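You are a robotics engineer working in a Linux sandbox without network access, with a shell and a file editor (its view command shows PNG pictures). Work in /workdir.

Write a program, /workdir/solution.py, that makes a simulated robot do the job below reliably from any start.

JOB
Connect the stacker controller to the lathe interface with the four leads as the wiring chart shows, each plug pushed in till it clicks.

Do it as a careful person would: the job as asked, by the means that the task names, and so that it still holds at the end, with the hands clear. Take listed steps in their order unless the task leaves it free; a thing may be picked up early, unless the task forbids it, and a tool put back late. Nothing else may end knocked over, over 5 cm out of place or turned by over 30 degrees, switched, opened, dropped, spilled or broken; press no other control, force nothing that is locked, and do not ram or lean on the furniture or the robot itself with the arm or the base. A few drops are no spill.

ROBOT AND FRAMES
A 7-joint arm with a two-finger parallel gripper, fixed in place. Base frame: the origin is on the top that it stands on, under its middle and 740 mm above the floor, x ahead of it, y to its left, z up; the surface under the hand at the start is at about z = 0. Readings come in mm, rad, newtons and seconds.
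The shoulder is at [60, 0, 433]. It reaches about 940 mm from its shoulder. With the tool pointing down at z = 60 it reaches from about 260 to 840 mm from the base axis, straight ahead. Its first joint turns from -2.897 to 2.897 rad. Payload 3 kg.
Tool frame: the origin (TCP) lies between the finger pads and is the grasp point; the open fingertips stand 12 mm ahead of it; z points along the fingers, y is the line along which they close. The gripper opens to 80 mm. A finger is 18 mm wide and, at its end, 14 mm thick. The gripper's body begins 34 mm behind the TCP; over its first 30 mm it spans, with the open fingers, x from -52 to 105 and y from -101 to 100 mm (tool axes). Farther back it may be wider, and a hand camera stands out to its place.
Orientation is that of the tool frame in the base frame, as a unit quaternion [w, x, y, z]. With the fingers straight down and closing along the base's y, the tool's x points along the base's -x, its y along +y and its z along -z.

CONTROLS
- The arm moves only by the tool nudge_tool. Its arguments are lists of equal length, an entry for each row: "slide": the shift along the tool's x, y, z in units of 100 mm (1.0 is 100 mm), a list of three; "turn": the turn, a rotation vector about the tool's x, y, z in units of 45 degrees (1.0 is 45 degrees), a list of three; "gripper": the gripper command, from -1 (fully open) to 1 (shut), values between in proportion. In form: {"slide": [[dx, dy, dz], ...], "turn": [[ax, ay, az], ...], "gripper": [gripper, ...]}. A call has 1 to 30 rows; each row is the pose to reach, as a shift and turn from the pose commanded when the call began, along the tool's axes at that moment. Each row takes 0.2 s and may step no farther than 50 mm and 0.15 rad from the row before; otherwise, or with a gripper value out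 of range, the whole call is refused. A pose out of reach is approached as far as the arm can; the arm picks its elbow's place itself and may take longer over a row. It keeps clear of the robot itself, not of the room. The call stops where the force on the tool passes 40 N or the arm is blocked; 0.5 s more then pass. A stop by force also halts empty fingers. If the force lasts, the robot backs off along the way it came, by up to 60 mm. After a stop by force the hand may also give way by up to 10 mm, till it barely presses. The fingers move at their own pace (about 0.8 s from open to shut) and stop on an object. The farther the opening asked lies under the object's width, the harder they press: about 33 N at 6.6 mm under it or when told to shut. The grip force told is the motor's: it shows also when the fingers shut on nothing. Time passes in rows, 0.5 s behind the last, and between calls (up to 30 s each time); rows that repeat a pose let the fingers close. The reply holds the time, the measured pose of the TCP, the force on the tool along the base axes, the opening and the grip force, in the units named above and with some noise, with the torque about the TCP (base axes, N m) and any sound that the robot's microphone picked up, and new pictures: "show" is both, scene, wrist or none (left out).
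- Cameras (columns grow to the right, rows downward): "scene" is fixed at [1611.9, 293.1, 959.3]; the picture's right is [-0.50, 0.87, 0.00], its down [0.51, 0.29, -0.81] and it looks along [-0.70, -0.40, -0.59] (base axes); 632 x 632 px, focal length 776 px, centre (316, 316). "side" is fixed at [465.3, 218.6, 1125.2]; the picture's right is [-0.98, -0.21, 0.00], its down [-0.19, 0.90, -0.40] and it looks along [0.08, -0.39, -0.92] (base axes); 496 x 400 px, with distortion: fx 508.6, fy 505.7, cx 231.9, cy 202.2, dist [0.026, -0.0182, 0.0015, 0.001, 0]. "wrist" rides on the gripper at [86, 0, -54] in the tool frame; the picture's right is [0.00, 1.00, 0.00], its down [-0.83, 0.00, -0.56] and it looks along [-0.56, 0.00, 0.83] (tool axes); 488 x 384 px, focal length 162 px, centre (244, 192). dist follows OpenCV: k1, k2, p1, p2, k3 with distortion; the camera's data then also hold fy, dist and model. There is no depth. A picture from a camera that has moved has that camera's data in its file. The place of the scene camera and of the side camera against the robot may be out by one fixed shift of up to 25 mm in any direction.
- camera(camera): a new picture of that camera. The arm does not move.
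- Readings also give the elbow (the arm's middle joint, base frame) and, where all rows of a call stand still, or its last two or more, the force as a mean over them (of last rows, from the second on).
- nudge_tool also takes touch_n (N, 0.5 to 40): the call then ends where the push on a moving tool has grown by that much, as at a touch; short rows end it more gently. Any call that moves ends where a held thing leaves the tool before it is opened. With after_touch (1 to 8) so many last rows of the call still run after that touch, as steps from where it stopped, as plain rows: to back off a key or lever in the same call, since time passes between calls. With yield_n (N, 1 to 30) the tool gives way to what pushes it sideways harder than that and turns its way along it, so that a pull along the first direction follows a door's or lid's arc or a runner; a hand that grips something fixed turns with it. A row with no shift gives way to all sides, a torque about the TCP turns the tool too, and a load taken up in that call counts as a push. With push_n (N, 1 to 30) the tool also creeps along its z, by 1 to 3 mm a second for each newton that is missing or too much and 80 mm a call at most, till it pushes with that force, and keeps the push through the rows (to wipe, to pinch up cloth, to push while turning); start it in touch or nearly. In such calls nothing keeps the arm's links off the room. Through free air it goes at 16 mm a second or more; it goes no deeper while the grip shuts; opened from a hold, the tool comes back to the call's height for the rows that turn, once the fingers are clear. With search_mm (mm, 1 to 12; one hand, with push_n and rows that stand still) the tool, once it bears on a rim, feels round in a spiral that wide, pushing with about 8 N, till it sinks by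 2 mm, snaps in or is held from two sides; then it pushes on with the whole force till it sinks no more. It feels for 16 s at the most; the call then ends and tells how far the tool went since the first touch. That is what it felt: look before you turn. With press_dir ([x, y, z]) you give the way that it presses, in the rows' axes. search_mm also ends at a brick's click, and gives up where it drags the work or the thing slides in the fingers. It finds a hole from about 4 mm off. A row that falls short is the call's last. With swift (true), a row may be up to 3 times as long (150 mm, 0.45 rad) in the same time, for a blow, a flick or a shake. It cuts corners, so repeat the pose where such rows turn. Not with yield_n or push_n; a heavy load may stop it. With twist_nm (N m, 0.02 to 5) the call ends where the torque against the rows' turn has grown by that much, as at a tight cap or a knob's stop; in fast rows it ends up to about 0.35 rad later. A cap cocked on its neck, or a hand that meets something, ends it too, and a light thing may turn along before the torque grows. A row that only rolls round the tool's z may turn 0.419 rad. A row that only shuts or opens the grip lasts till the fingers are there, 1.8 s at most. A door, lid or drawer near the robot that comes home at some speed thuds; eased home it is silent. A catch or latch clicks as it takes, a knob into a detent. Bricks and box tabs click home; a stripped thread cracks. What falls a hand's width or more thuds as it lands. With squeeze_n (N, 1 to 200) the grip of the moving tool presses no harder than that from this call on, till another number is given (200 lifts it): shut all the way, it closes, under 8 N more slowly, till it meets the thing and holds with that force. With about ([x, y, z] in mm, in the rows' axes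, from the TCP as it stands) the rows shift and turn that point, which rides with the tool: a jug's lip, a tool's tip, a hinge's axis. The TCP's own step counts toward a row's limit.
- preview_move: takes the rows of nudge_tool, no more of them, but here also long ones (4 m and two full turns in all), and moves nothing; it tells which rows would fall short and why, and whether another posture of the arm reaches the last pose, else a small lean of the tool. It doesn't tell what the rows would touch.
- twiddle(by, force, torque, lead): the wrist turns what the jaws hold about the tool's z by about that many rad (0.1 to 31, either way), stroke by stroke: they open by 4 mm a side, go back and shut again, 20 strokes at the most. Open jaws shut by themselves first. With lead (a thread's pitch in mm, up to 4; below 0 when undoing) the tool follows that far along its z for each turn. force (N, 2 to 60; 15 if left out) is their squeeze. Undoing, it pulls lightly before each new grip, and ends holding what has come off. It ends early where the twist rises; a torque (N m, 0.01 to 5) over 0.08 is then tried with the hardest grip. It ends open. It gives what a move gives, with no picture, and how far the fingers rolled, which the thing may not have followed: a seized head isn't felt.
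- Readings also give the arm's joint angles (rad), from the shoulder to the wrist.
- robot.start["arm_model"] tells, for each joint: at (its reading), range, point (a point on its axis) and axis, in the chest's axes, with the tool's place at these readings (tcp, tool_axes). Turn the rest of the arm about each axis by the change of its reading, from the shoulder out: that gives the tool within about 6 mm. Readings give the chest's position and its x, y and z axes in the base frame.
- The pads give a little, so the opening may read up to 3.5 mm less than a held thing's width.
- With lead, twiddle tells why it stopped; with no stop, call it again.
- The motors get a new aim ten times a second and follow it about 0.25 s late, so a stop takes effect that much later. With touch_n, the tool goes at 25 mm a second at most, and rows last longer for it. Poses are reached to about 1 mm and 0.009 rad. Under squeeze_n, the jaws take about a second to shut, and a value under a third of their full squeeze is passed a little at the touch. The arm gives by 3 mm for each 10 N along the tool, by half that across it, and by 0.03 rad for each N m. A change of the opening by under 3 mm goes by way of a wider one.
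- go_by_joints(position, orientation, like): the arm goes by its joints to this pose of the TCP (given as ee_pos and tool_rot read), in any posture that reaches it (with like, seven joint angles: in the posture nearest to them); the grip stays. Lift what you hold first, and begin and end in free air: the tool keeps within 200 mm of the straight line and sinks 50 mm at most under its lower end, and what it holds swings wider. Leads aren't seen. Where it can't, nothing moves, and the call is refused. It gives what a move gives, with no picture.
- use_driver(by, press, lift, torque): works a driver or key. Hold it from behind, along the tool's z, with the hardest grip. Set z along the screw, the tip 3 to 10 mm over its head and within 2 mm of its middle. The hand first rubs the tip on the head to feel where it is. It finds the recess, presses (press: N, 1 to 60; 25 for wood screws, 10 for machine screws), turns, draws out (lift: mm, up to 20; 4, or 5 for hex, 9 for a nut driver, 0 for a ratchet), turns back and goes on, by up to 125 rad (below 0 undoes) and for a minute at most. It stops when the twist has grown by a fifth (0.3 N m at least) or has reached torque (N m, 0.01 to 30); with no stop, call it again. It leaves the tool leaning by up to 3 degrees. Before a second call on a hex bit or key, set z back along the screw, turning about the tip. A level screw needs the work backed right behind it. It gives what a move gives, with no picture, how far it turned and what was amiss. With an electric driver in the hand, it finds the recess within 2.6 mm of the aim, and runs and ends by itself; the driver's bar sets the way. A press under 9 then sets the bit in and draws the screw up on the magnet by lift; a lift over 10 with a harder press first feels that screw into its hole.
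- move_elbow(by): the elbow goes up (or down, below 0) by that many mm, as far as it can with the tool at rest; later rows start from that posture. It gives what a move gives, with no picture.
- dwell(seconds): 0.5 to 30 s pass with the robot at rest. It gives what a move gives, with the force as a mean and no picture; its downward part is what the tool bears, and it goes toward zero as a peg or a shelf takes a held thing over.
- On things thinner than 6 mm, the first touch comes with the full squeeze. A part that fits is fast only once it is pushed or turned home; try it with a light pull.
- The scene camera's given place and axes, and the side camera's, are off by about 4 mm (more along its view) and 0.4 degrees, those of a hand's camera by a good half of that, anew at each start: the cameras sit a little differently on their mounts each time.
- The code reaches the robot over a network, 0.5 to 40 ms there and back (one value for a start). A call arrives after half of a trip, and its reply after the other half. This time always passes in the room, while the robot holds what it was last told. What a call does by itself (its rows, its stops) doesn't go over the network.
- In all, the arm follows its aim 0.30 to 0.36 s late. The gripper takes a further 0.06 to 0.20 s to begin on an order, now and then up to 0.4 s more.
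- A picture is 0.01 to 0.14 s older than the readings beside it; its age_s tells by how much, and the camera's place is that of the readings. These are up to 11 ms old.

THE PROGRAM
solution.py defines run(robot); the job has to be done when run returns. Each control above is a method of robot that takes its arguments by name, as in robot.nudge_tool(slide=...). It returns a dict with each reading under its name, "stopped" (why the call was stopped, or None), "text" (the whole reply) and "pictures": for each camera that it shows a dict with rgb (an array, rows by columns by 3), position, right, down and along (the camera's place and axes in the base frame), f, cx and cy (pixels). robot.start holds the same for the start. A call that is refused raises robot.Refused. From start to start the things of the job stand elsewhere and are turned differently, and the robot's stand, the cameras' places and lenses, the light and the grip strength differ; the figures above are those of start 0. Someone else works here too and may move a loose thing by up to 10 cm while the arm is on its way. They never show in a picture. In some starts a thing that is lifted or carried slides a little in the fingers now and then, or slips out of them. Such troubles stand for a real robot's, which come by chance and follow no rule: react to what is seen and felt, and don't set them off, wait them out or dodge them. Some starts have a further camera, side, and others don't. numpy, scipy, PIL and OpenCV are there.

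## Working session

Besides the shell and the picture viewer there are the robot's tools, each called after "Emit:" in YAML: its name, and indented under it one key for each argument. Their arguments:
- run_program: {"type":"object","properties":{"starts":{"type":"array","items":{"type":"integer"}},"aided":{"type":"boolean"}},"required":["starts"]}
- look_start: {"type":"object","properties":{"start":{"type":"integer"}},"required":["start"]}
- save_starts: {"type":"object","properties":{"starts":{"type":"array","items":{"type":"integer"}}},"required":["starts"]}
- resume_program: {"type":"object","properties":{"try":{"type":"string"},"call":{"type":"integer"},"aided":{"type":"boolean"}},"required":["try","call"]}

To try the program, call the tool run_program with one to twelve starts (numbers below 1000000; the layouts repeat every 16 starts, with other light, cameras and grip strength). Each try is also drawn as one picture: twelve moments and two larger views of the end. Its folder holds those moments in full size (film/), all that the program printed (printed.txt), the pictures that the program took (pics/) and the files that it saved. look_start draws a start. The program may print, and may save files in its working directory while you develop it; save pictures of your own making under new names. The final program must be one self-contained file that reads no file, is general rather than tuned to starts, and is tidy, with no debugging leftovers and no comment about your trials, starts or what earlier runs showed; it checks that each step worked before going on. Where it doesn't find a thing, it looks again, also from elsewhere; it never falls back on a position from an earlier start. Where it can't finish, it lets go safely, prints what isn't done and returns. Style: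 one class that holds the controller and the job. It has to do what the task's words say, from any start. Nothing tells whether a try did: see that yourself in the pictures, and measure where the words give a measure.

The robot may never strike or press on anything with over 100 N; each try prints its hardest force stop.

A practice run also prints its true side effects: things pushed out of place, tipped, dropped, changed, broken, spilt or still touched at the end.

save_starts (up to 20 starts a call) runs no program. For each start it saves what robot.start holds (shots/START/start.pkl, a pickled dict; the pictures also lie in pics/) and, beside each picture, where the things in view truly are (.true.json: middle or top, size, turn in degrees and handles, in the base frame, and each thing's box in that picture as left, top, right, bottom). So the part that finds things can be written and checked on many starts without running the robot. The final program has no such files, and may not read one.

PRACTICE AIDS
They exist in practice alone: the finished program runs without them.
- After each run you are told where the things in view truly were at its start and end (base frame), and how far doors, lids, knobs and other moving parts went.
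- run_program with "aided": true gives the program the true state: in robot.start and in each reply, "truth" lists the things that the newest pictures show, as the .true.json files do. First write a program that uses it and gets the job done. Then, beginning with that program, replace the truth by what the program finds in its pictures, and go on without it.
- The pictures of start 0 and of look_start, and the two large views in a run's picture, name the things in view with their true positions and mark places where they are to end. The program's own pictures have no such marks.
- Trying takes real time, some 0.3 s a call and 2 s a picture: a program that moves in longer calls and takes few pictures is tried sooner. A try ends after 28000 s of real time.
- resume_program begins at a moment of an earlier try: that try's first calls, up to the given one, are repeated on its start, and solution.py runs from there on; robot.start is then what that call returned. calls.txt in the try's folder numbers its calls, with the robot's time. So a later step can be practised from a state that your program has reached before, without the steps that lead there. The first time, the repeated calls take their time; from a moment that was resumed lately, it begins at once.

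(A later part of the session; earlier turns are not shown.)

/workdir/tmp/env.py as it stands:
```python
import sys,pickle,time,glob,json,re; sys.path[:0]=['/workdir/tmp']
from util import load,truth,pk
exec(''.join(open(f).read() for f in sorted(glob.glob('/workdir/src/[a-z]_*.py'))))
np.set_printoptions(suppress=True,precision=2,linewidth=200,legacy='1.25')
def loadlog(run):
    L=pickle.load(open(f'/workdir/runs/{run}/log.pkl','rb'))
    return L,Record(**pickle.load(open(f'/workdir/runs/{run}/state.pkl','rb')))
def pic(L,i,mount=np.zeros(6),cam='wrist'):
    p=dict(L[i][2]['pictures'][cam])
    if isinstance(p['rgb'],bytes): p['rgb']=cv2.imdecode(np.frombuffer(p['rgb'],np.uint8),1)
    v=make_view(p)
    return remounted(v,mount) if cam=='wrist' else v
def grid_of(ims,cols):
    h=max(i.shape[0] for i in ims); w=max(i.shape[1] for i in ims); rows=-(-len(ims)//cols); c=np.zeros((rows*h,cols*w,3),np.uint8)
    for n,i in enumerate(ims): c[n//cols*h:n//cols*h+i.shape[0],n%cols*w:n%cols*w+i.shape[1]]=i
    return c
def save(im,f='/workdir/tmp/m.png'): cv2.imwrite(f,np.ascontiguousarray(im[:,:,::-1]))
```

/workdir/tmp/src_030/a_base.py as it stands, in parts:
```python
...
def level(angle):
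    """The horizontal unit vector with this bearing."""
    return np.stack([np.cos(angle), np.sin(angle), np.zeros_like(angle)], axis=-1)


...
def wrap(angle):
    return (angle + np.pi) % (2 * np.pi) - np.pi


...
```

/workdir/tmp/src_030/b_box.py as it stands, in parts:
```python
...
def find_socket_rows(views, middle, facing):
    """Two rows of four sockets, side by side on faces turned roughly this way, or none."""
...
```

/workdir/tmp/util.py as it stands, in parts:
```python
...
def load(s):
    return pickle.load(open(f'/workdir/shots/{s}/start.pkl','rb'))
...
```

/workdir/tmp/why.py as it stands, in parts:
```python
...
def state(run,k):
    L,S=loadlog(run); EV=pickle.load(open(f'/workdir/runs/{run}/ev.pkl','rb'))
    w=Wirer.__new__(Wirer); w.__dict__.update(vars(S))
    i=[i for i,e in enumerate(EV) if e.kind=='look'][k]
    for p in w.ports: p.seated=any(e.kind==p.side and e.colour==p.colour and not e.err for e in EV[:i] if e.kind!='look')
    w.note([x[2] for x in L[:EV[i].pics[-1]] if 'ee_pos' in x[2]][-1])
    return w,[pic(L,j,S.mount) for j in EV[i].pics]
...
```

```bash
cd /workdir && cat > tmp/surv_eval.py <<'EOF'
exec(open('/workdir/tmp/env.py').read())
from multiprocessing import Pool
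def true_boxes(start):
    for r in sorted(glob.glob('/workdir/runs/02[135]_start*')):
        if int(r.split('start')[1])%16==start%16:
            S=Record(**pickle.load(open(r+'/state.pkl','rb')))
            if S.boxes: return S.boxes
def one(r):
    L,S=loadlog(r); T=true_boxes(int(r.split('start')[1])); V=[pic(L,i) for i,x in enumerate(L) if x[0]=='camera']
    d=(S.area.middle-T[0].middle)@level(T[0].facing)
    s=f'{r[9:]} out {d:.0f} skew {np.degrees(wrap(S.facing-T[0].facing)):.0f} | '
    for sel in ([0,1],[2,3],[4,5],[6,7],[2,3,4,5]):
        rows=find_socket_rows([V[i] for i in sel],S.area.middle-150*level(S.facing),S.facing)
        rows.sort(key=lambda b:np.linalg.norm(b.middle))
        s+=' '.join('%.2f/%2.0f'%(b.score,np.linalg.norm(b.middle-t.middle)) for b,t in zip(rows,T)).ljust(16)+'| '
    return s
if __name__=='__main__':
    with Pool(4) as p: print('\n'.join(p.map(one,[r.split('/')[-1] for r in sorted(glob.glob('/workdir/runs/031_*'))])))
EOF
nproc; python3 tmp/surv_eval.py; for r in runs/02[135]_* runs/030_*; do echo -n "${r:5} "; grep "^= find_socket_rows" $r/log.txt | sed 's/.*rows //' | grep -o "score=[0-9.]*\|^\[\]" | tr '\n' ' '; grep "^= fit_boxes" $r/log.txt | grep -o "spread=[0-9.]* count=[0-9]*" | tr '\n' ' '; grep "^= best_pairing" $r/log.txt | sed 's/.*], //; s/] .*//' | tr '\n' ' '; echo; done | sed 's/score=//g; s/spread=//g; s/count=//g; s/.*_start//' | paste - - - 
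```

```text
2
16 out 169 skew -0 | 0.47/ 5 0.50/ 4 | 0.50/ 6 0.50/ 6 | 0.50/ 4 0.50/ 4 | 0.50/ 5 0.50/ 3 | 0.50/ 6 0.50/ 6 | 
17 out 146 skew 4 | 0.36/ 1 0.50/ 2 | 0.50/ 2 0.50/ 4 | 0.50/ 4 0.50/ 2 | 0.28/ 1 0.50/ 2 | 0.50/ 2 0.50/ 4 | 
18 out 168 skew 2 | 0.36/ 2 0.50/ 1 | 0.50/ 4 0.50/ 3 | 0.50/ 5 0.50/ 1 | 0.43/ 3 0.50/ 3 | 0.50/ 4 0.50/ 3 | 
20 out 164 skew 5 | 0.42/ 2 0.50/ 2 | 0.50/ 1 0.50/ 3 | 0.50/ 1 0.50/ 3 | 0.49/ 3 0.50/ 2 | 0.50/ 1 0.50/ 3 | 
21 out 183 skew 4 | 0.50/ 6 0.50/ 6 | 0.50/ 7 0.50/11 | 0.50/ 7 0.50/ 6 | 0.50/ 5 0.50/ 3 | 0.50/ 7 0.50/ 6 | 
22 out 176 skew -2 | 0.50/ 4 0.50/ 2 |                 | 0.50/ 5 0.50/ 2 | 0.46/ 4 0.50/ 3 | 0.50/ 5 0.50/ 3 | 
23 out 146 skew -2 | 0.42/ 1 0.50/ 5 | 0.50/ 3 0.50/ 5 | 0.50/ 3 0.50/ 4 | 0.38/ 1 0.50/ 5 | 0.50/ 3 0.50/ 5 | 
26 out 189 skew -2 | 0.50/ 2 0.50/ 2 | 0.43/130 0.50/125| 0.50/ 4 0.50/ 2 | 0.50/ 4 0.50/ 2 | 0.43/130 0.50/110| 
27 out 157 skew 2 | 0.30/ 3 0.49/ 3 | 0.46/ 4 0.50/ 4 | 0.45/ 3 0.50/ 4 | 0.32/ 2 0.50/ 3 | 0.46/ 4 0.50/ 4 | 
30 out 161 skew 5 | 0.35/ 5 0.50/ 7 | 0.50/11 0.50/13 | 0.50/ 8 0.50/ 8 | 0.39/ 5 0.50/ 7 | 0.50/11 0.50/ 8 | 
40 out 126 skew 1 |                 | 0.50/ 1 0.50/ 3 | 0.39/ 1 0.50/ 4 | 0.17/ 3 0.50/ 3 | 0.50/ 1 0.50/ 3 | 
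47 out 56 skew -5 |                 | 0.50/ 4 0.50/ 3 | 0.43/ 1 0.50/ 1 |                 | 0.50/ 4 0.50/ 3 | 
0 0.50 0.49 0.03 16 4.30 1.38 	1 0.50 0.36 0.06 17 4.22 1.29 	10 0.50 0.50 0.04 16 4.29 1.07 
15 0.48 0.36 0.06 16 4.35 1.27 	5 0.50 0.37 0.15 16 4.08 1.45 	7 0.50 0.30 0.11 16 4.32 1.40 
8 0.50 0.25 0.03 16 4.31 1.37 	9 0.50 0.45 0.09 16 4.39 1.33 	16 0.50 0.46 0.03 16 4.17 1.45 
17 0.50 0.35 0.07 16 4.38 0.65 	18 0.50 0.35 0.03 16 4.45 1.34 	19 0.50 0.25 0.19 16 4.54 1.16 
20 0.50 0.38 0.06 16 4.23 1.17 	21 0.50 0.50 0.05 16 4.34 1.30 	22 0.50 0.50 0.12 16 4.15 1.40 
23 0.50 0.40 0.08 16 4.27 1.35 	24 0.50 0.35 0.06 16 4.37 1.32 	25 0.50 0.39 0.04 16 4.07 1.46 
26 0.50 0.50 0.14 16 4.33 1.32 	27 0.48 0.30 0.14 16 3.86 1.47 	28 0.50 0.33 0.06 16 3.93 1.22 
29 0.50 0.50 0.13 16 4.45 1.32 	30 0.50 0.34 0.06 16 4.13 1.46 	31 0.33 0.23 0.13 16 4.30 1.11 
32 0.50 0.49 0.07 16 4.27 1.36 	33 0.50 0.43 0.05 16 4.36 1.26 	34 0.50 0.25 0.13 16 4.04 1.34 
35 0.50 0.50 0.06 17 4.21 1.33 	36 0.50 0.34 0.08 16 4.32 1.07 	37 0.50 0.42 0.11 16 4.41 1.20 
38 0.50 0.44 0.09 16 4.39 1.30 	39 0.50 0.35 0.11 16 4.47 1.42 	40 [] [] [] [] 
41 0.50 0.30 0.06 16 3.98 1.55 	42 0.50 0.50 0.13 16 4.41 1.28 	43 0.50 0.50 0.09 16 4.16 1.30 
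44 0.50 0.50 0.03 16 4.17 1.10 	45 0.50 0.37 0.03 16 4.33 1.40 	46 0.50 0.50 0.10 16 4.37 1.31 
47 [] [] [] [] 	48 0.50 0.50 0.05 16 4.25 1.35 	49 0.50 0.22 0.13 16 4.08 1.51 
50 0.50 0.32 0.06 16 4.24 1.33 	51 0.50 0.24 0.12 16 4.31 1.33 	
```

```bash
cd /workdir && wc -l src/*.py && cat src/g_job.py
```

```text
  121 src/a_base.py
  126 src/b_box.py
   91 src/c_chart.py
  147 src/d_leads.py
  119 src/e_room.py
   69 src/e_sarm.py
  263 src/f_plan.py
  597 src/g_job.py
 1533 total


# ---------------------------------------------------------------- the robot and its job

PUSH_STIFFNESS, HOME_FORCE, SNAG_FORCE = 2.1, 18.0, 5.0
SEATED_GAP, LOOSE_GAP = 2.3, 3.2
FAST, CARRY, SLOW = 40.0, 28.0, 10.0
TRAVEL_HEIGHTS = (95.0, 140.0, 200.0, 300.0)
MOST_STEPS = 45


class Setback(Exception):
    """A step did not work out."""


class Wirer:
    def __init__(self, robot):
        self.robot = robot
        self.arm = arm_of(robot.start)
        self.mount = np.zeros(6)
        self.width = PLUG_JAWS
        self.boxes, self.chart, self.bench, self.ports = [], None, None, []
        self.held = self.taken_at = None
        self.tugged = False
        self.tried = {colour: [] for colour in COLOURS}
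        self.note(robot.start)

    # ------------------------------------------------------------ moving

    def note(self, reply):
        """Takes the measured pose over from a reply."""
        self.reply = reply
        self.tugged |= 'pop' in str(reply.get('heard'))
        if 'left the tool' in str(reply.get('stopped')):
            self.held = self.taken_at = None
        self.axes = Rotation.from_quat(np.roll(reply['tool_rot'], -1)).as_matrix()
        self.joints, place = np.array(reply['joint angles']), np.array(reply['ee_pos'])
        self.pose = make_pose(place, place[2], bearing(self.axes[:, 1]) + np.pi / 2,
                              np.arctan2(self.axes[2, 0], -self.axes[2, 2]), np.arcsin(self.axes[2, 1]))

    def as_rows(self, poses):
        turns = Rotation.from_matrix(self.axes.T @ tool_axes(poses)).as_rotvec()
        return {'slide': ((poses[:, :3] - self.pose[:3]) @ self.axes / 100).tolist(),
                'turn': (turns / (np.pi / 4)).tolist(), 'gripper': [1 - self.width / 40] * len(poses)}

    def follow(self, rows, hold=0, **options):
        """Runs the rows. Returns whether a touch ended them, where one was asked for."""
        rows = np.vstack([rows] + [rows[-1]] * hold)
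        for part in np.array_split(rows, -(-len(rows) // 22)):
            self.note(self.robot.nudge_tool(**self.as_rows(part), **options))
            if self.reply['stopped'] and options:
                return True
            if self.reply['stopped'] or 'out of reach' in self.reply['text']:
                raise Setback(f"the arm fell short: {self.reply['stopped'] or 'out of reach'}")
        return False

    def move(self, goal, step=SLOW, hold=0, **options):
        return self.follow(line(self.pose, goal, step), hold, **options)

    def stay(self, rows=3, **options):
        still = [[0.0, 0.0, 0.0]] * rows
        self.note(self.robot.nudge_tool(slide=still, turn=still, gripper=[1 - self.width / 40] * rows, **options))
        if self.reply['stopped'] and not options:
            raise Setback(f"the hand was stopped: {self.reply['stopped']}")

    def settle(self, goal):
        """Goes the last bit to the goal and corrects what is left."""
        for _ in range(3):
            self.move(goal, hold=1)
            if np.linalg.norm(self.pose[:3] - goal[:3]) < 0.7:
                return

    def set_jaws(self, width):
        self.width = width
        self.stay()
        return self.reply['opening']

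    def things(self):
        """The boxes, the chart and the seated plugs as obstacles."""
        found = [upright_block(at_height(box.middle, 0), box.facing, BOX_DEPTH, BOX_WIDTH, BOX_HEIGHT)
                 for box in self.boxes]
        if self.chart:
            right, up = chart_axes(self.chart.facing)
            corner = self.chart.foot + 8 * level(self.chart.facing) - (CHART_WIDTH / 2 + 15) * right
            found.append(block(corner, [right, up, np.cross(up, right)], [CHART_WIDTH + 30, CHART_LENGTH + 15, 180]))
        return found + [upright_block(at_height(port.hole, 0), port.facing, -50, 16, SOCKET_Z + 8)
                        for port in self.ports if port.seated]

    def obstacles(self):
        return ROBOT_BLOCKS + self.things()

    def routes(self, start, goal, step):
        """Ways from start to goal, up, across and down, that are clear of everything."""
        obstacles = self.obstacles()
        needed = min(clearance(np.array([start, goal]), obstacles).min() - 2, 8)
        for height in TRAVEL_HEIGHTS:
            for bulge in (0, 70):
                across = line(raised(start, height), raised(goal, height), step, bulge)
                rows = np.vstack([line(start, raised(start, height), step / 2), across,
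                                  line(raised(goal, height), goal, step / 2)])
                if clearance(across, obstacles).min() > 15 and clearance(rows, obstacles).min() > needed:
                    yield rows

    def suits(self, rows):
        """Whether the arm can follow the rows from its present posture with room to spare."""
        now = ease_along(self.arm, self.joints, [self.pose], self.things())
        return ease_along(self.arm, self.joints, rows, self.things()) > np.clip(now - 0.02, 0, 0.07)

    def in_reach(self, rows):
        """Whether the arm can follow the rows at all, as the robot itself tells."""
        fewer = rows[np.linspace(0, len(rows) - 1, min(len(rows), 30)).round().astype(int)]
        return 'every row is in reach' in self.robot.preview_move(**self.as_rows(fewer))['text']

    def glide(self, goal, step=FAST, then=()):
        """Goes to the goal in rows if the arm's posture suits them and the rows that are to follow."""
        for rows in self.routes(self.pose, goal, step):
            if self.suits([*rows, *then]):
                self.follow(rows, hold=1)
                return True
        return False

    def way_up(self, height):
        """Rows that lift the hand to this height, if need be on a slant, or None."""
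        obstacles = self.obstacles()
        needed = min(clearance(self.pose, obstacles) - 2, 8)
        ways = [line(self.pose, raised(stepped(self.pose, step), height), FAST / 2) for step in fan((80, 160))]
        ways = [rows for rows in ways if clearance(rows, obstacles).min() > needed]
        return next(chain(filter(self.suits, ways), filter(self.in_reach, ways)), None)

    def swing(self, goal, then=()):
        """Goes over the goal by the joints, into a posture that suits the rows to follow, and down to it."""
        def clear_from(joints):
            path = [forward(self.arm, q) for q in np.linspace(joints, posture, 20)]
            return all(hand_clearance(at.place, at.axes, obstacles) > 25 and at.place[2] > height - 45 for at in path)

        obstacles = self.obstacles()
        for height, out in ((160, 0), (240, 0), (160, 90), (240, 90), (320, 120)):
            over = raised(stepped(goal, out * level(bearing(goal[:3] - SHOULDER))), height)
            descent = line(over, goal, FAST / 2)
            if reach_margin(over) < -10 or clearance(descent, obstacles).min() < 2:
                continue
            posture = best_posture(self.arm, np.array([over, *descent, *then]), self.things())
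            rise = None if posture is None else self.way_up(height)
            if rise is None or not clear_from(step_toward(self.arm, self.joints, rise[-1], 20)[0]):
                continue
            self.follow(rise)
            if clear_from(self.joints) and self.go_by_joints(over, posture):
                self.move(goal, FAST / 2, hold=1)
                return True
        return False

    def go_by_joints(self, goal, posture):
        """Returns False, and stays, where the robot refuses."""
        turn = np.roll(Rotation.from_matrix(tool_axes(goal)).as_quat(), 1).tolist()
        try:
            self.note(self.robot.go_by_joints(position=goal[:3].tolist(), orientation=turn, like=posture.tolist()))
        except self.robot.Refused:
            return False
        if self.reply['stopped']:
            raise Setback(f"the arm was stopped: {self.reply['stopped']}")
        return True

    def reach(self, goal, then=()):
        """Takes the empty hand to the goal. Returns False, and stays, where there is no clear way."""
        if reach_margin(goal, TIGHT_SPAN) < -10 or clearance(goal, self.obstacles()) < 2:
            return False
        return self.glide(goal, FAST, then) or self.swing(goal, then)

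    def travel(self, goals):
        """Takes the empty hand to the first of the goals that it can reach, if need be with no room to spare."""
        if any(self.reach(goal) for goal in goals):
            return
        ways = (rows for goal in goals if clearance(goal, self.obstacles()) > 8
                for rows in self.routes(self.pose, goal, FAST))
        rows = next(filter(self.in_reach, ways), None)
        if rows is None:
            raise Setback('no clear way to where the hand has to go')
        self.follow(rows, hold=1)

    def back_off(self):
        """Takes the empty hand out from the boxes, so that a loop that leans on the fingers lies down again."""
        bench = self.bench
        along = (self.pose[:3] - bench.middle) @ bench.along
        for out, aside in product((240, 190), (along / 2, 0, 100, -100)):
            goal = make_pose(bench.middle + aside * bench.along + out * bench.out, 110, *self.pose[3:5])
            if clearance(goal, self.obstacles()) > 15 and self.glide(goal):
                return

    # ------------------------------------------------------------ looking

    def look(self):
        return remounted(make_view(self.robot.camera(camera='wrist')['pictures']['wrist']), self.mount)

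    def look_down(self, point, z, heading, lean=34):
        """A picture of the table from over the point, or from as near there as the arm gets."""
        out = level(bearing(point - SHOULDER))
        span = (point - SHOULDER) @ out
        point = point + (np.clip(span, 370, 700) - span) * out
        self.travel([make_pose(point + d * out, z, heading, np.radians(lean)) for d in (0, 40, -40, 80, -80, 130, -130)])
        return self.look()

    def find_leads_area(self, scene):
        area = find_work_area(scene)
        for azimuth in np.radians([0, 60, 120, -60, -120]):
            if not area:
                area = find_work_area(self.look_down(SHOULDER + 450 * level(azimuth), 340, azimuth - np.pi / 2))
        if not area:
            raise Setback('the leads were not found')
        return area

    def find_boxes(self, area, facing):
        """The two rows of sockets beside the leads, roughly."""
        views = []
        for z, out in ((200, 50), (150, -20)):
            for along in (-130, 180):
                point = area.middle + along * area.along + out * level(facing)
                views.append(self.look_down(point, z, facing + np.pi))
            rows = find_socket_rows(views, area.middle - 150 * level(facing), facing)
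            if rows:
                return rows
        return []

    def measure_boxes(self):
        """Fits the boxes and the camera's mount to close pictures, and returns one of each box's face."""
        views, faces = [], {}
        for aside in (0, 30, -30):
            for box in self.boxes:
                middle, out = box.middle + aside * box_across(box), level(box.facing)
                self.travel([make_pose(middle + 40 * out + d * box_across(box), z, box.facing, 0)
                             for z in (130, 160) for d in (0, -40, 40)])
                views.append(self.look())
            for i, box in reversed(list(enumerate(self.boxes))):
                middle, out = box.middle + aside * box_across(box), level(box.facing)
                self.travel([make_pose(middle + d * out, z, box.facing + np.pi + np.radians(turn), np.radians(lean))
                             for d, z, lean in ((130, 62, 50), (130, 90, 42), (105, 100, 34)) for turn in (0, 25, -25)])
                views.append(self.look())
                faces[i] = views[-1]
            fit = fit_boxes(views, self.boxes)
            if fit and fit.spread < 0.45:
                self.mount, self.boxes = fit.mount, fit.boxes
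                return [remounted(faces[i], self.mount) for i in range(2)]
        raise Setback('the sockets could not be measured')

    def look_for_chart(self, turn):
        facing, middle = bearing(self.bench.out), self.bench.middle + 10 * turn * self.bench.along
        if self.chart:
            facing, middle = self.chart.facing, self.chart.foot + 80 * chart_axes(self.chart.facing)[0]
        self.travel([make_pose(middle + d * level(facing + t), 170, facing + t + np.pi, np.radians(lean))
                     for lean in (60, 50) for d in (170, 230, 300) for t in np.radians([turn, turn + 20, turn + 40, turn - 30])])
        return self.look()

    def read_chart(self, scene, faces):
        """Lists the eight sockets with the colour that belongs in each."""
        labels = [socket_words(face, box) for face, box in zip(faces, self.boxes)]
        colours, likeness = np.zeros((4, 4)), np.zeros((2, 4, 4))
        sightings = [(scene, self.chart)] if self.chart else []
        for turn in (15, 45, -15):
            view = self.look_for_chart(turn)
            chart = find_chart(view, self.bench.middle, bearing(self.bench.out))
            if chart:
                self.chart = chart
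                sightings.append((view, chart))
            for seen_in, seen in sightings:
                bars, words = chart_rows(seen_in, seen)
                colours += bars
                likeness += [[[word_likeness(word, label) for label in row] for word in words] for row in labels]
            sightings = []
            lathe = int(np.argmax([scores.max(axis=1).sum() for scores in likeness]))
            (tints, tint_lead), (names, name_lead) = best_pairing(colours), best_pairing(likeness[lathe])
            if tint_lead > 0.5 and name_lead > 0.25:
                break
        if min(tint_lead, name_lead) < 0.1:
            raise Setback('the wiring chart could not be read')
        for row in range(4):
            for side, box, k in (('stacker', self.boxes[1 - lathe], row), ('lathe', self.boxes[lathe], names[row])):
                self.ports.append(Record(colour=list(COLOURS)[tints[row]], side=side, hole=sockets_of(box)[k],
                                         facing=box.facing, roll=0.0, seated=False, grip=None, pressed_again=False))

    def survey(self):
        scene = make_view(self.robot.start['pictures']['scene'])
        area = self.find_leads_area(scene)
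        side = np.cross(UP, area.along)
        facing = bearing(side * np.sign(side @ (scene.place - area.middle)))
        self.chart = find_chart(scene, area.middle, facing)
        self.boxes = self.find_boxes(area, facing) or self.find_boxes(area, facing + np.pi)
        if not self.boxes:
            raise Setback('the boxes were not found')
        self.boxes.sort(key=lambda box: np.linalg.norm(box.middle))
        faces = self.measure_boxes()
        near, far = (at_height(box.middle, 0) for box in self.boxes)
< truncated lines 301-317 >
...iew in views], axis=0)
        steepest = {colour: np.choose(nearest, [m[colour] for m in maps]) for colour in COLOURS}
        plugged = {port.colour for port in self.ports if port.seated}
        shown = {colour: steepest[colour] if colour in plugged else tops[colour] for colour in COLOURS}
        for colour in COLOURS:
            ports, seated = ([port for port in self.ports if port.colour == colour and port.seated == state]
                             for state in (False, True))
            if ports:
                plugs = distinct([plug for m in maps for plug in find_plugs(m[colour], grid)])
                others = set(COLOURS) - {colour}
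                leads.append(Record(colour=colour, ports=ports, seated=seated, own=covered(tops, grid, {colour}, 0.25),
                                    others=covered(shown, grid, others), fixed=covered(shown, grid, others & plugged),
                                    ends=free_ends(tops[colour], grid, plugs, seated)))
        return leads

    def see_leads(self):
        """Looks the table over, and again from nearer where a plug does not show or lies among plugged leads."""
        bench, heading = self.bench, bearing(-self.bench.out)
        places = [bench.middle + along * bench.along + 310 * bench.out for along in (-170, 180)]
        places.sort(key=lambda place: np.linalg.norm(place - self.pose[:3]))
        views = [self.look_down(place, 215, heading, 28) for place in places]
        leads = self.leads_in(views)
        unclear = [end.rear for lead in sorted(leads, key=lambda lead: not lead.seated) for end in lead.ends
                   if not end.seen or finger_gap(lead.fixed, plug_grasp(end, LEANS[0]), PLUG_JAWS) < 5]
        unclear += [bench.middle + 400 * bench.out for lead in leads if not lead.ends]
        for point in unclear[:2]:
            with suppress(Setback):
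                views.append(self.look_down(point + 60 * bench.out, 160, heading, 28))
        return self.leads_in(views) if unclear else leads

    # ------------------------------------------------------------ handling a lead

    def aim(self, plan):
        """Looks from just over the planned grasp. Returns the corrected grasp, and the plug if it is one."""
        colour, spot, view, plug = plan.lead.colour, plan.spot, self.look(), None
        right = level(spot.heading - np.pi / 2)
        grid = plane_grid(at_height(spot.point, spot.radius), right, level(spot.heading), 140, 140, MAP_STEP)
        tops = self.colour_maps(view, grid)
        if plan.port:
            near = [p for p in distinct(find_plugs(tops[colour], grid))
                    if np.linalg.norm(p.rear - plan.plug.rear) < 25 and p.axis @ plan.plug.axis > 0.8]
            plug = near and fit_plug(view, colour, near[0], (5, 5, 0.2))
            if not plug:
                raise Setback(f'the {colour} plug is not where it was seen')
            grasp = plug_grasp(plug, plan.grasp[4])
        else:
            profile = tops[colour][32:39, 25:46].mean(axis=0)
            if profile.max() < 0.25:
                raise Setback(f'the {colour} lead is not where it was seen')
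            grasp = stepped(plan.grasp, MAP_STEP * (np.median(np.flatnonzero(profile > profile.max() / 2)) - 10) * right)
        gap = finger_gap(covered(tops, grid, set(COLOURS) - {colour}), grasp, plan.jaws)
        if clearance(grasp, self.obstacles()) < 1 or (gap < -1.5 and not plan.crowded):
            raise Setback(f'there is no room for the fingers at the {colour} lead')
        if plan.jaws == PLUG_JAWS:
            grasp[2] = max(grasp[2] + 0.8, table_grasp(grasp[:3], *grasp[3:5])[2] + 2 * CABLE_RADIUS * (gap < 0))
        return grasp, plug

    def take(self, plan):
        """Lowers the fingers to the table and, unless they are to sweep the lead along, shuts them on it."""
        grasp, plug = self.aim(plan)
        self.width = plan.jaws
        self.settle(shifted(grasp, up=17))
        touched = self.move(grasp, step=1.5, hold=1, touch_n=3)
        if self.pose[2] > table_grasp(grasp[:3], *grasp[3:5])[2] + (5.6 if plan.jaws == PLUG_JAWS else 2):
            raise Setback('the fingers landed on something')
        if touched or self.pose[2] < grasp[2] - 0.4:
            self.move(shifted(self.pose, up=0.8), hold=1)
        least, most = (0.8, 5.5) if plan.spot.link else (10, 15)
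        if plan.jaws and not least < self.set_jaws(0) < most:
            raise Setback(f'the fingers did not get hold of the {plan.lead.colour} lead')
        self.taken_at = self.pose
        if plug:
            rear, axis = (plug.rear - self.pose[:3]) @ self.axes, plug.axis @ self.axes
            self.held = Record(rear=rear * [1, 0, 1], axis=unit(axis * [1, 0, 1]))

    def carry(self, rows):
        """Takes the held lead along the rows. Where it catches on something, the hand goes back."""
        way = np.vstack([self.pose, rows])
        if not self.follow(rows, hold=1, touch_n=SNAG_FORCE):
            return
        if self.taken_at is None:
            raise Setback('the lead slipped out of the fingers')
        self.tugged = True
        done = np.linalg.norm((way - self.pose) * np.repeat([1, 100], 3), axis=1).argmin()
        self.follow(through(self.pose, way[:max(done, 1)][::-1][:3], CARRY))
        raise Setback('the lead caught on something')

    def held_plug(self):
        if not self.held:
            raise Setback('the plug slipped out of the fingers')
        return Record(rear=self.pose[:3] + self.axes @ self.held.rear, axis=self.axes @ self.held.axis)

    def measure_held(self, colour):
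        """Sees whether the plug has shifted in the fingers."""
        view = self.look()
        plug = fit_plug(view, colour, self.held_plug(), (6, 0.05, 0.002))
        if not plug:
            raise Setback(f'the {colour} plug does not sit right in the fingers')
        sight = view.place - plug.rear - COLOUR_END * plug.axis
        self.held = Record(rear=(plug.rear - self.pose[:3]) @ self.axes, axis=plug.axis @ self.axes,
                           sight=sight @ self.axes * [1, 0, 1] / (sight @ plug.axis))

    def let_go(self):
        """Lays down what the hand holds where it is, and draws the open fingers back so that no loop stays on them."""
        if self.taken_at is not None:
            with suppress(Setback):
                self.move(np.r_[self.pose[:2], self.taken_at[2] + 1, self.pose[3:]], step=4, touch_n=3)
        self.held = self.taken_at = None
        if not self.width:
            self.set_jaws(min(self.reply['opening'] + 9, 80))
        if self.pose[2] < TRAVEL_HEIGHTS[0]:
            back = stepped(self.pose, -50 * self.axes[:, 2])
            self.move(back if clearance(back, self.obstacles()) > 3 else shifted(self.pose, up=40))
        self.width = PLUG_JAWS

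    def depth_in(self, port):
        plug = self.held_plug()
        return (port.hole - plug.rear - PLUG_LENGTH * plug.axis) @ level(port.facing)

    def push(self, way):
        """Moves on by this much along the held plug. Returns whether it clicked."""
        self.move(stepped(self.pose, way * self.held_plug().axis), step=2, hold=2)
        return bool(self.reply.get('heard'))

    def push_force(self):
        return -np.dot(self.reply.get('mean force', self.reply['ft_force']), self.held_plug().axis)

    def enter(self, port):
        """Brings the plug's nose into the socket, feeling for the hole where it meets the rim.
        A plug that meets the box early sits nearer to the camera, along its line of sight, than it seemed."""
        for rise in (0, 0, 6, -6):
            self.settle(pose_for_plug(self.held, port, -4, rise))
            self.push(9)
            if self.depth_in(port) < -1.5:
                self.held.rear -= self.depth_in(port) * self.held.sight
            elif self.depth_in(port) < 2:
                self.stay(push_n=9, search_mm=5, press_dir=self.held.axis.tolist())
            if self.depth_in(port) > 2:
                return
            self.push(-9)
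        raise Setback(f'the {port.colour} plug did not enter its socket')

    def push_home(self, port):
        """Pushes the plug in till it clicks or is at its stop. Returns whether it did."""
        clicked = False
        for force in (HOME_FORCE, 1.5 * HOME_FORCE):
            if not clicked:
                clicked = self.push(NOSE_LENGTH - self.depth_in(port) + (force - self.push_force()) / PUSH_STIFFNESS)
        self.push(1 - self.push_force() / PUSH_STIFFNESS)
        return clicked or self.depth_in(port) > NOSE_LENGTH - 1.5

    def leave_plug(self):
        self.held = self.taken_at = None
        self.set_jaws(PLUG_JAWS)
        self.move(shifted(self.pose, ahead=-8, up=40))
        self.back_off()

    def carry_out(self, plan):
        self.take(plan)
        self.carry(through(self.pose, plan.stops, CARRY))
        if not plan.port:
            self.let_go()
            return
        port = plan.port
        port.roll = plan.stops[-1, 5]
        self.measure_held(port.colour)
        if clearance(pose_for_plug(self.held, port, NOSE_LENGTH), self.obstacles()) < 2:
            raise Setback(f'the hand has no room to push the {port.colour} plug home')
        self.enter(port)
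        if not self.push_home(port):
            raise Setback(f'the {port.colour} plug did not click')
        port.seated, port.grip, port.pressed_again = True, self.held, False
        self.leave_plug()

    def press_again(self, port, gap):
        """Takes hold of a plug that stands this far out of its socket and pushes it home."""
        grasp = pose_for_plug(port.grip, port, NOSE_LENGTH - gap)
        above = shifted(grasp, ahead=-8, up=40)
        if not self.reach(above, then=through(above, [grasp, shifted(grasp, ahead=gap + NOSE_LENGTH)], SLOW)):
            raise Setback(f'the hand cannot get to the {port.colour} plug in its socket')
        self.settle(shifted(grasp, up=20))
        if self.move(grasp, step=4, hold=1, touch_n=4) or not 10 < self.set_jaws(0) < 15:
            raise Setback(f'the fingers did not get hold of the {port.colour} plug in its socket')
        self.held, port.pressed_again = port.grip, True
        self.push_home(port)
        self.leave_plug()

    def recover(self):
        """Puts back what the hand still holds and rises."""
        if self.reply['opening'] < 0.8:
            self.held = self.taken_at = None
        with suppress(Setback):
            if self.taken_at is not None and np.linalg.norm(self.pose[:2] - self.taken_at[:2]) > 10:
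                if self.held and any(self.depth_in(port) > -25 for port in self.ports):
                    self.move(shifted(self.pose, ahead=-25), step=4)
                ways = self.routes(self.pose, shifted(self.taken_at, up=25), CARRY)
                for rows in islice(filter(self.suits, ways), 1):
                    self.carry(rows)
        with suppress(Setback):
            self.let_go()

    # ------------------------------------------------------------ the job

    def gaps_at(self, box):
        """The box's ports that should hold a plug, each with how far it stands out, or None where none shows."""
        out = level(box.facing)
        ports = [port for port in self.ports if port.seated and np.linalg.norm(port.hole - box.middle) < BOX_WIDTH / 2]
        gaps = [None] * len(ports)
        for aside, z in ((0, 135), (45, 150), (-45, 150)):
            if None in gaps:
                view = self.look_down(box.middle + 110 * out + aside * box_across(box), z, box.facing + np.pi, 30)
                gaps = [gap_at(view, port) if gap is None else gap for port, gap in zip(ports, gaps)]
                self.back_off()
        return zip(ports, gaps)

    def check_seats(self):
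        """Looks at the plugs that were pushed home and sees to loose ones. Returns whether all were in order."""
        in_order = True
        for box in self.boxes:
            for port, gap in self.gaps_at(box):
                if gap is None:
                    port.seated = in_order = False
                elif gap > (LOOSE_GAP if port.pressed_again else SEATED_GAP):
                    self.press_again(port, gap)
                    in_order = False
        self.tugged = not in_order
        return in_order

    def rise_clear(self):
        """Lifts the hand higher than a plugged lead can stand, feeling for one that hangs on it."""
        rows = self.way_up(TRAVEL_HEIGHTS[-1])
        if rows is not None and self.follow(rows, touch_n=3):
            self.tugged = True
            self.back_off()
            raise Setback('a lead hung on the hand')

    def step(self):
        """Looks at the leads and carries out the best plan that the arm can follow."""
        obstacles = self.obstacles()
        plans = [plan for lead in self.see_leads() for plan in plan_for(lead, self.tried[lead.colour], self.bench, obstacles)]
        for plan in sorted(plans, key=lambda plan: plan.cost):
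            tried, above = self.tried[plan.lead.colour], shifted(plan.grasp, up=40)
            home = [shifted(plan.stops[-1], ahead=STAGE_GAP + 2 * NOSE_LENGTH)] if plan.port else []
            plan.begun = self.reach(above, then=through(above, [plan.grasp, *plan.stops, *home], FAST))
            tried.append(plan)
            if plan.begun:
                self.carry_out(plan)
                if plan.port:
                    tried.clear()
                return
        raise Setback('none of the free plugs can be got hold of')

    def work(self):
        """Does the job. Returns whether every plug was seen to be home at the end."""
        self.survey()
        for _ in range(MOST_STEPS):
            try:
                if not (self.tugged or all(port.seated for port in self.ports)):
                    self.step()
                elif self.check_seats() and all(port.seated for port in self.ports):
                    self.rise_clear()
                    return True
            except (Setback, self.robot.Refused) as setback:
                print(f'Trying again: {setback}.')
                self.recover()
        return False

    def give_up(self):
        """Lets go of anything still held, lifts the hand clear and tells what is left to do."""
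        if not self.ports:
            print('Not done: no lead is connected.')
            return
        with suppress(Setback, self.robot.Refused):
            self.let_go()
            self.back_off()
            self.rise_clear()
        missing = [f'the {port.colour} lead at the {port.side}' for port in self.ports if not port.seated]
        print(f"Not done: {', '.join(missing) or 'the last check that every plug is home and the hand is free'}.")

    def run(self):
        try:
            if self.work():
                print('All four leads are connected as the chart shows.')
                return
        except Exception as trouble:
            print(f'Stopped: {trouble}.')
        self.give_up()


def run(robot):
    Wirer(robot).run()
```

```bash
cd /workdir && cat tmp/build.sh tmp/dbg.py tmp/main.py tmp/edit.py
```

```text
#!/bin/bash
cd /workdir; cat src/[a-y]_*.py tmp/dbg.py tmp/${1:-main}.py > solution.py; python3 -m py_compile solution.py && echo built


# ======== development harness
import pickle as _pk, time as _time, traceback as _tb
np.set_printoptions(suppress=True, precision=1, linewidth=250, legacy='1.25')
_LOG = []
_F = None
def LOG(*a):
    global _F
    if _F is None: _F = open('log.txt', 'w')
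    print(*a, file=_F); _F.flush()
class Spy:
    def __init__(s, r): s.r = r; s.start = r.start; s.Refused = r.Refused; s.n = 0; _LOG.append(('start', {}, r.start))
    def __getattr__(s, name):
        f = getattr(s.r, name)
        def g(**k):
            s.n += 1
            try: o = f(**k)
            except Exception as e:
                LOG('   #%d' % s.n, name, 'EXC', e); raise
            _LOG.append((name, k, o))
            opts = {a: b for a, b in k.items() if a not in ('slide', 'turn', 'gripper', 'position', 'orientation')}
            if 'like' in opts: opts['like'] = np.round(opts['like'], 1).tolist()
            if 'ee_pos' in o:
                LOG('   #%d' % s.n, name[:5], len(k.get('slide', [])), opts or '', 't', o['t'], o['ee_pos'], 'F', o['ft_force'], 'w', o['opening'], 'j', np.round(o['joint angles'], 1), o.get('heard') or '', (o['stopped'] or '')[:70])
            elif name == 'camera': LOG('   #%d' % s.n, name, 'pic', len(_LOG) - 1)
            elif 'every row is in reach' not in o['text']: LOG('   #%d' % s.n, name, o['text'][:300].replace('\n', ' | '))
            return o
        return g
def _fmt(v):
    if isinstance(v, Record):
        return '{' + ' '.join(f'{k}={_fmt(x)}' for k, x in vars(v).items() if k not in ('rgb', 'points', 'axes', 'centre', 'f', 'top', 'grid', 'others', 'cable', 'ports', 'stops', 'own', 'fixed', 'grip')) + '}'
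    if isinstance(v, np.ndarray):
        if v.size == 6: return str(np.r_[v[:3], np.degrees(v[3:])])
        if v.size == 3 and abs(np.linalg.norm(v) - 1) < 1e-6: return '<%.1f,%.1f>' % (np.degrees(bearing(v)), np.degrees(np.arcsin(v[2])))
        return str(v) if v.size < 17 else f'arr{v.shape}'
    if isinstance(v, (float, np.floating)): return '%.2f' % v
    if isinstance(v, (list, tuple)): return '[' + ', '.join(_fmt(x) for x in v[:8]) + ']'
    if isinstance(v, dict): return '{' + ', '.join(f'{k}:{_fmt(x)}' for k, x in v.items()) + '}'
    return str(v)
def _spy(f, name, args=False):
    def g(*a, **k):
        if args: LOG('>', name)
        t = _time.process_time()
        try: r = f(*a, **k)
        except Setback as e:
            LOG('!', name, e); raise
        if r is not None or name == 'fit_plug': LOG('=', name, _fmt(r)[:900], '(%.1fs)' % (_time.process_time() - t))
        return r
    return g
for _n in 'find_work_area find_chart find_socket_rows fit_boxes fit_plug best_pairing gap_at'.split():
    if _n in globals(): globals()[_n] = _spy(globals()[_n], _n)
for _n in 'take enter push_home recover see_leads read_chart check_seats press_again'.split():
    if hasattr(Wirer, _n): setattr(Wirer, _n, _spy(getattr(Wirer, _n), _n, True))
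for _n in 'depth_in push_force'.split(): setattr(Wirer, _n, _spy(getattr(Wirer, _n), _n))
_mh = Wirer.measure_held
def _mh2(s, *a, **k):
    r = _mh(s, *a, **k); h = s.held; T = tool_axes(np.array([0, 0, 0, 0, s.pose[4], 0]))
    LOG('  HELD tip', np.round(T @ (h.rear + 53 * h.axis), 2).tolist(), 'rear', np.round(T @ h.rear, 2).tolist()); return r
Wirer.measure_held = _mh2
_EV = []
_co = Wirer.carry_out
def _co2(s, plan):
    other = [e for e in plan.lead.ends if e is not plan.plug]
    pred = towed(other[0], through(plan.grasp, plan.stops, 30)[None]) if other and plan.port else None
    ev = Record(at=len(_LOG), colour=plan.lead.colour, kind=plan.port.side if plan.port else 'shift' if plan.jaws else 'sweep', grasp=plan.grasp, stops=plan.stops, cost=plan.cost, pred=pred, err='', other=other[0].rear if other else None)
    _EV.append(ev); LOG('@ PLAN', len(_EV) - 1, ev.colour, ev.kind, 'cost %.0f' % plan.cost, _fmt(plan.grasp), 'top %.0f' % plan.stops[:, 2].max())
    try: return _co(s, plan)
    except Setback as e:
        ev.err = str(e); LOG('! plan', e); raise
Wirer.carry_out = _co2
_sl = Wirer.see_leads
def _sl2(s):
    n = len(_LOG); r = _sl(s)
    _EV.append(Record(kind='look', pics=[i for i in range(n, len(_LOG)) if _LOG[i][0] == 'camera'], ends=[(l.colour, e.rear, e.axis, e.seen) for l in r for e in l.ends]))
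    return r
Wirer.see_leads = _sl2
def _dump():
    _pk.dump(_EV, open('ev.pkl', 'wb'))
    for _, _, o in _LOG:
        for p in o.get('pictures', {}).values():
            if isinstance(p['rgb'], np.ndarray) and p['rgb'].ndim == 3: p['rgb'] = cv2.imencode('.png', p['rgb'])[1].tobytes()
    _pk.dump(_LOG, open('log.pkl', 'wb'))
def run(robot):
    if 'arm_model' not in robot.start: globals()['arm_of'] = lambda s: None
    t = _time.time(); w = Wirer(Spy(robot))
    try: main(w)
    except Exception:
        LOG(_tb.format_exc()); print(_tb.format_exc()[-200:])
    _pk.dump({k: v for k, v in vars(w).items() if k not in ('robot', 'reply', 'tried', 'survey')}, open('state.pkl', 'wb'))
    _dump(); print('real %.0f' % (_time.time() - t), 'calls', w.robot.n)
_wk = Wirer.work
def _wk2(s):
    try: return _wk(s)
    except Exception:
        LOG(_tb.format_exc()); raise
Wirer.work = _wk2
def main(w):
    globals()['MOST_STEPS'] = 32
    w.run(); print('steps', sum(e.kind == 'look' for e in _EV))
def edit(p,pairs=(),spans=()):
    p='/workdir/'+p; s=open(p).read()
    for a,b in pairs:
        assert a in s,(p,a)
        s=s.replace(a,b)
    for a,b,new in spans:
        i=s.index(a); j=s.index(b,i) if b else len(s)
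        s=s[:i]+new+s[j:]
    open(p,'w').write(s)
```

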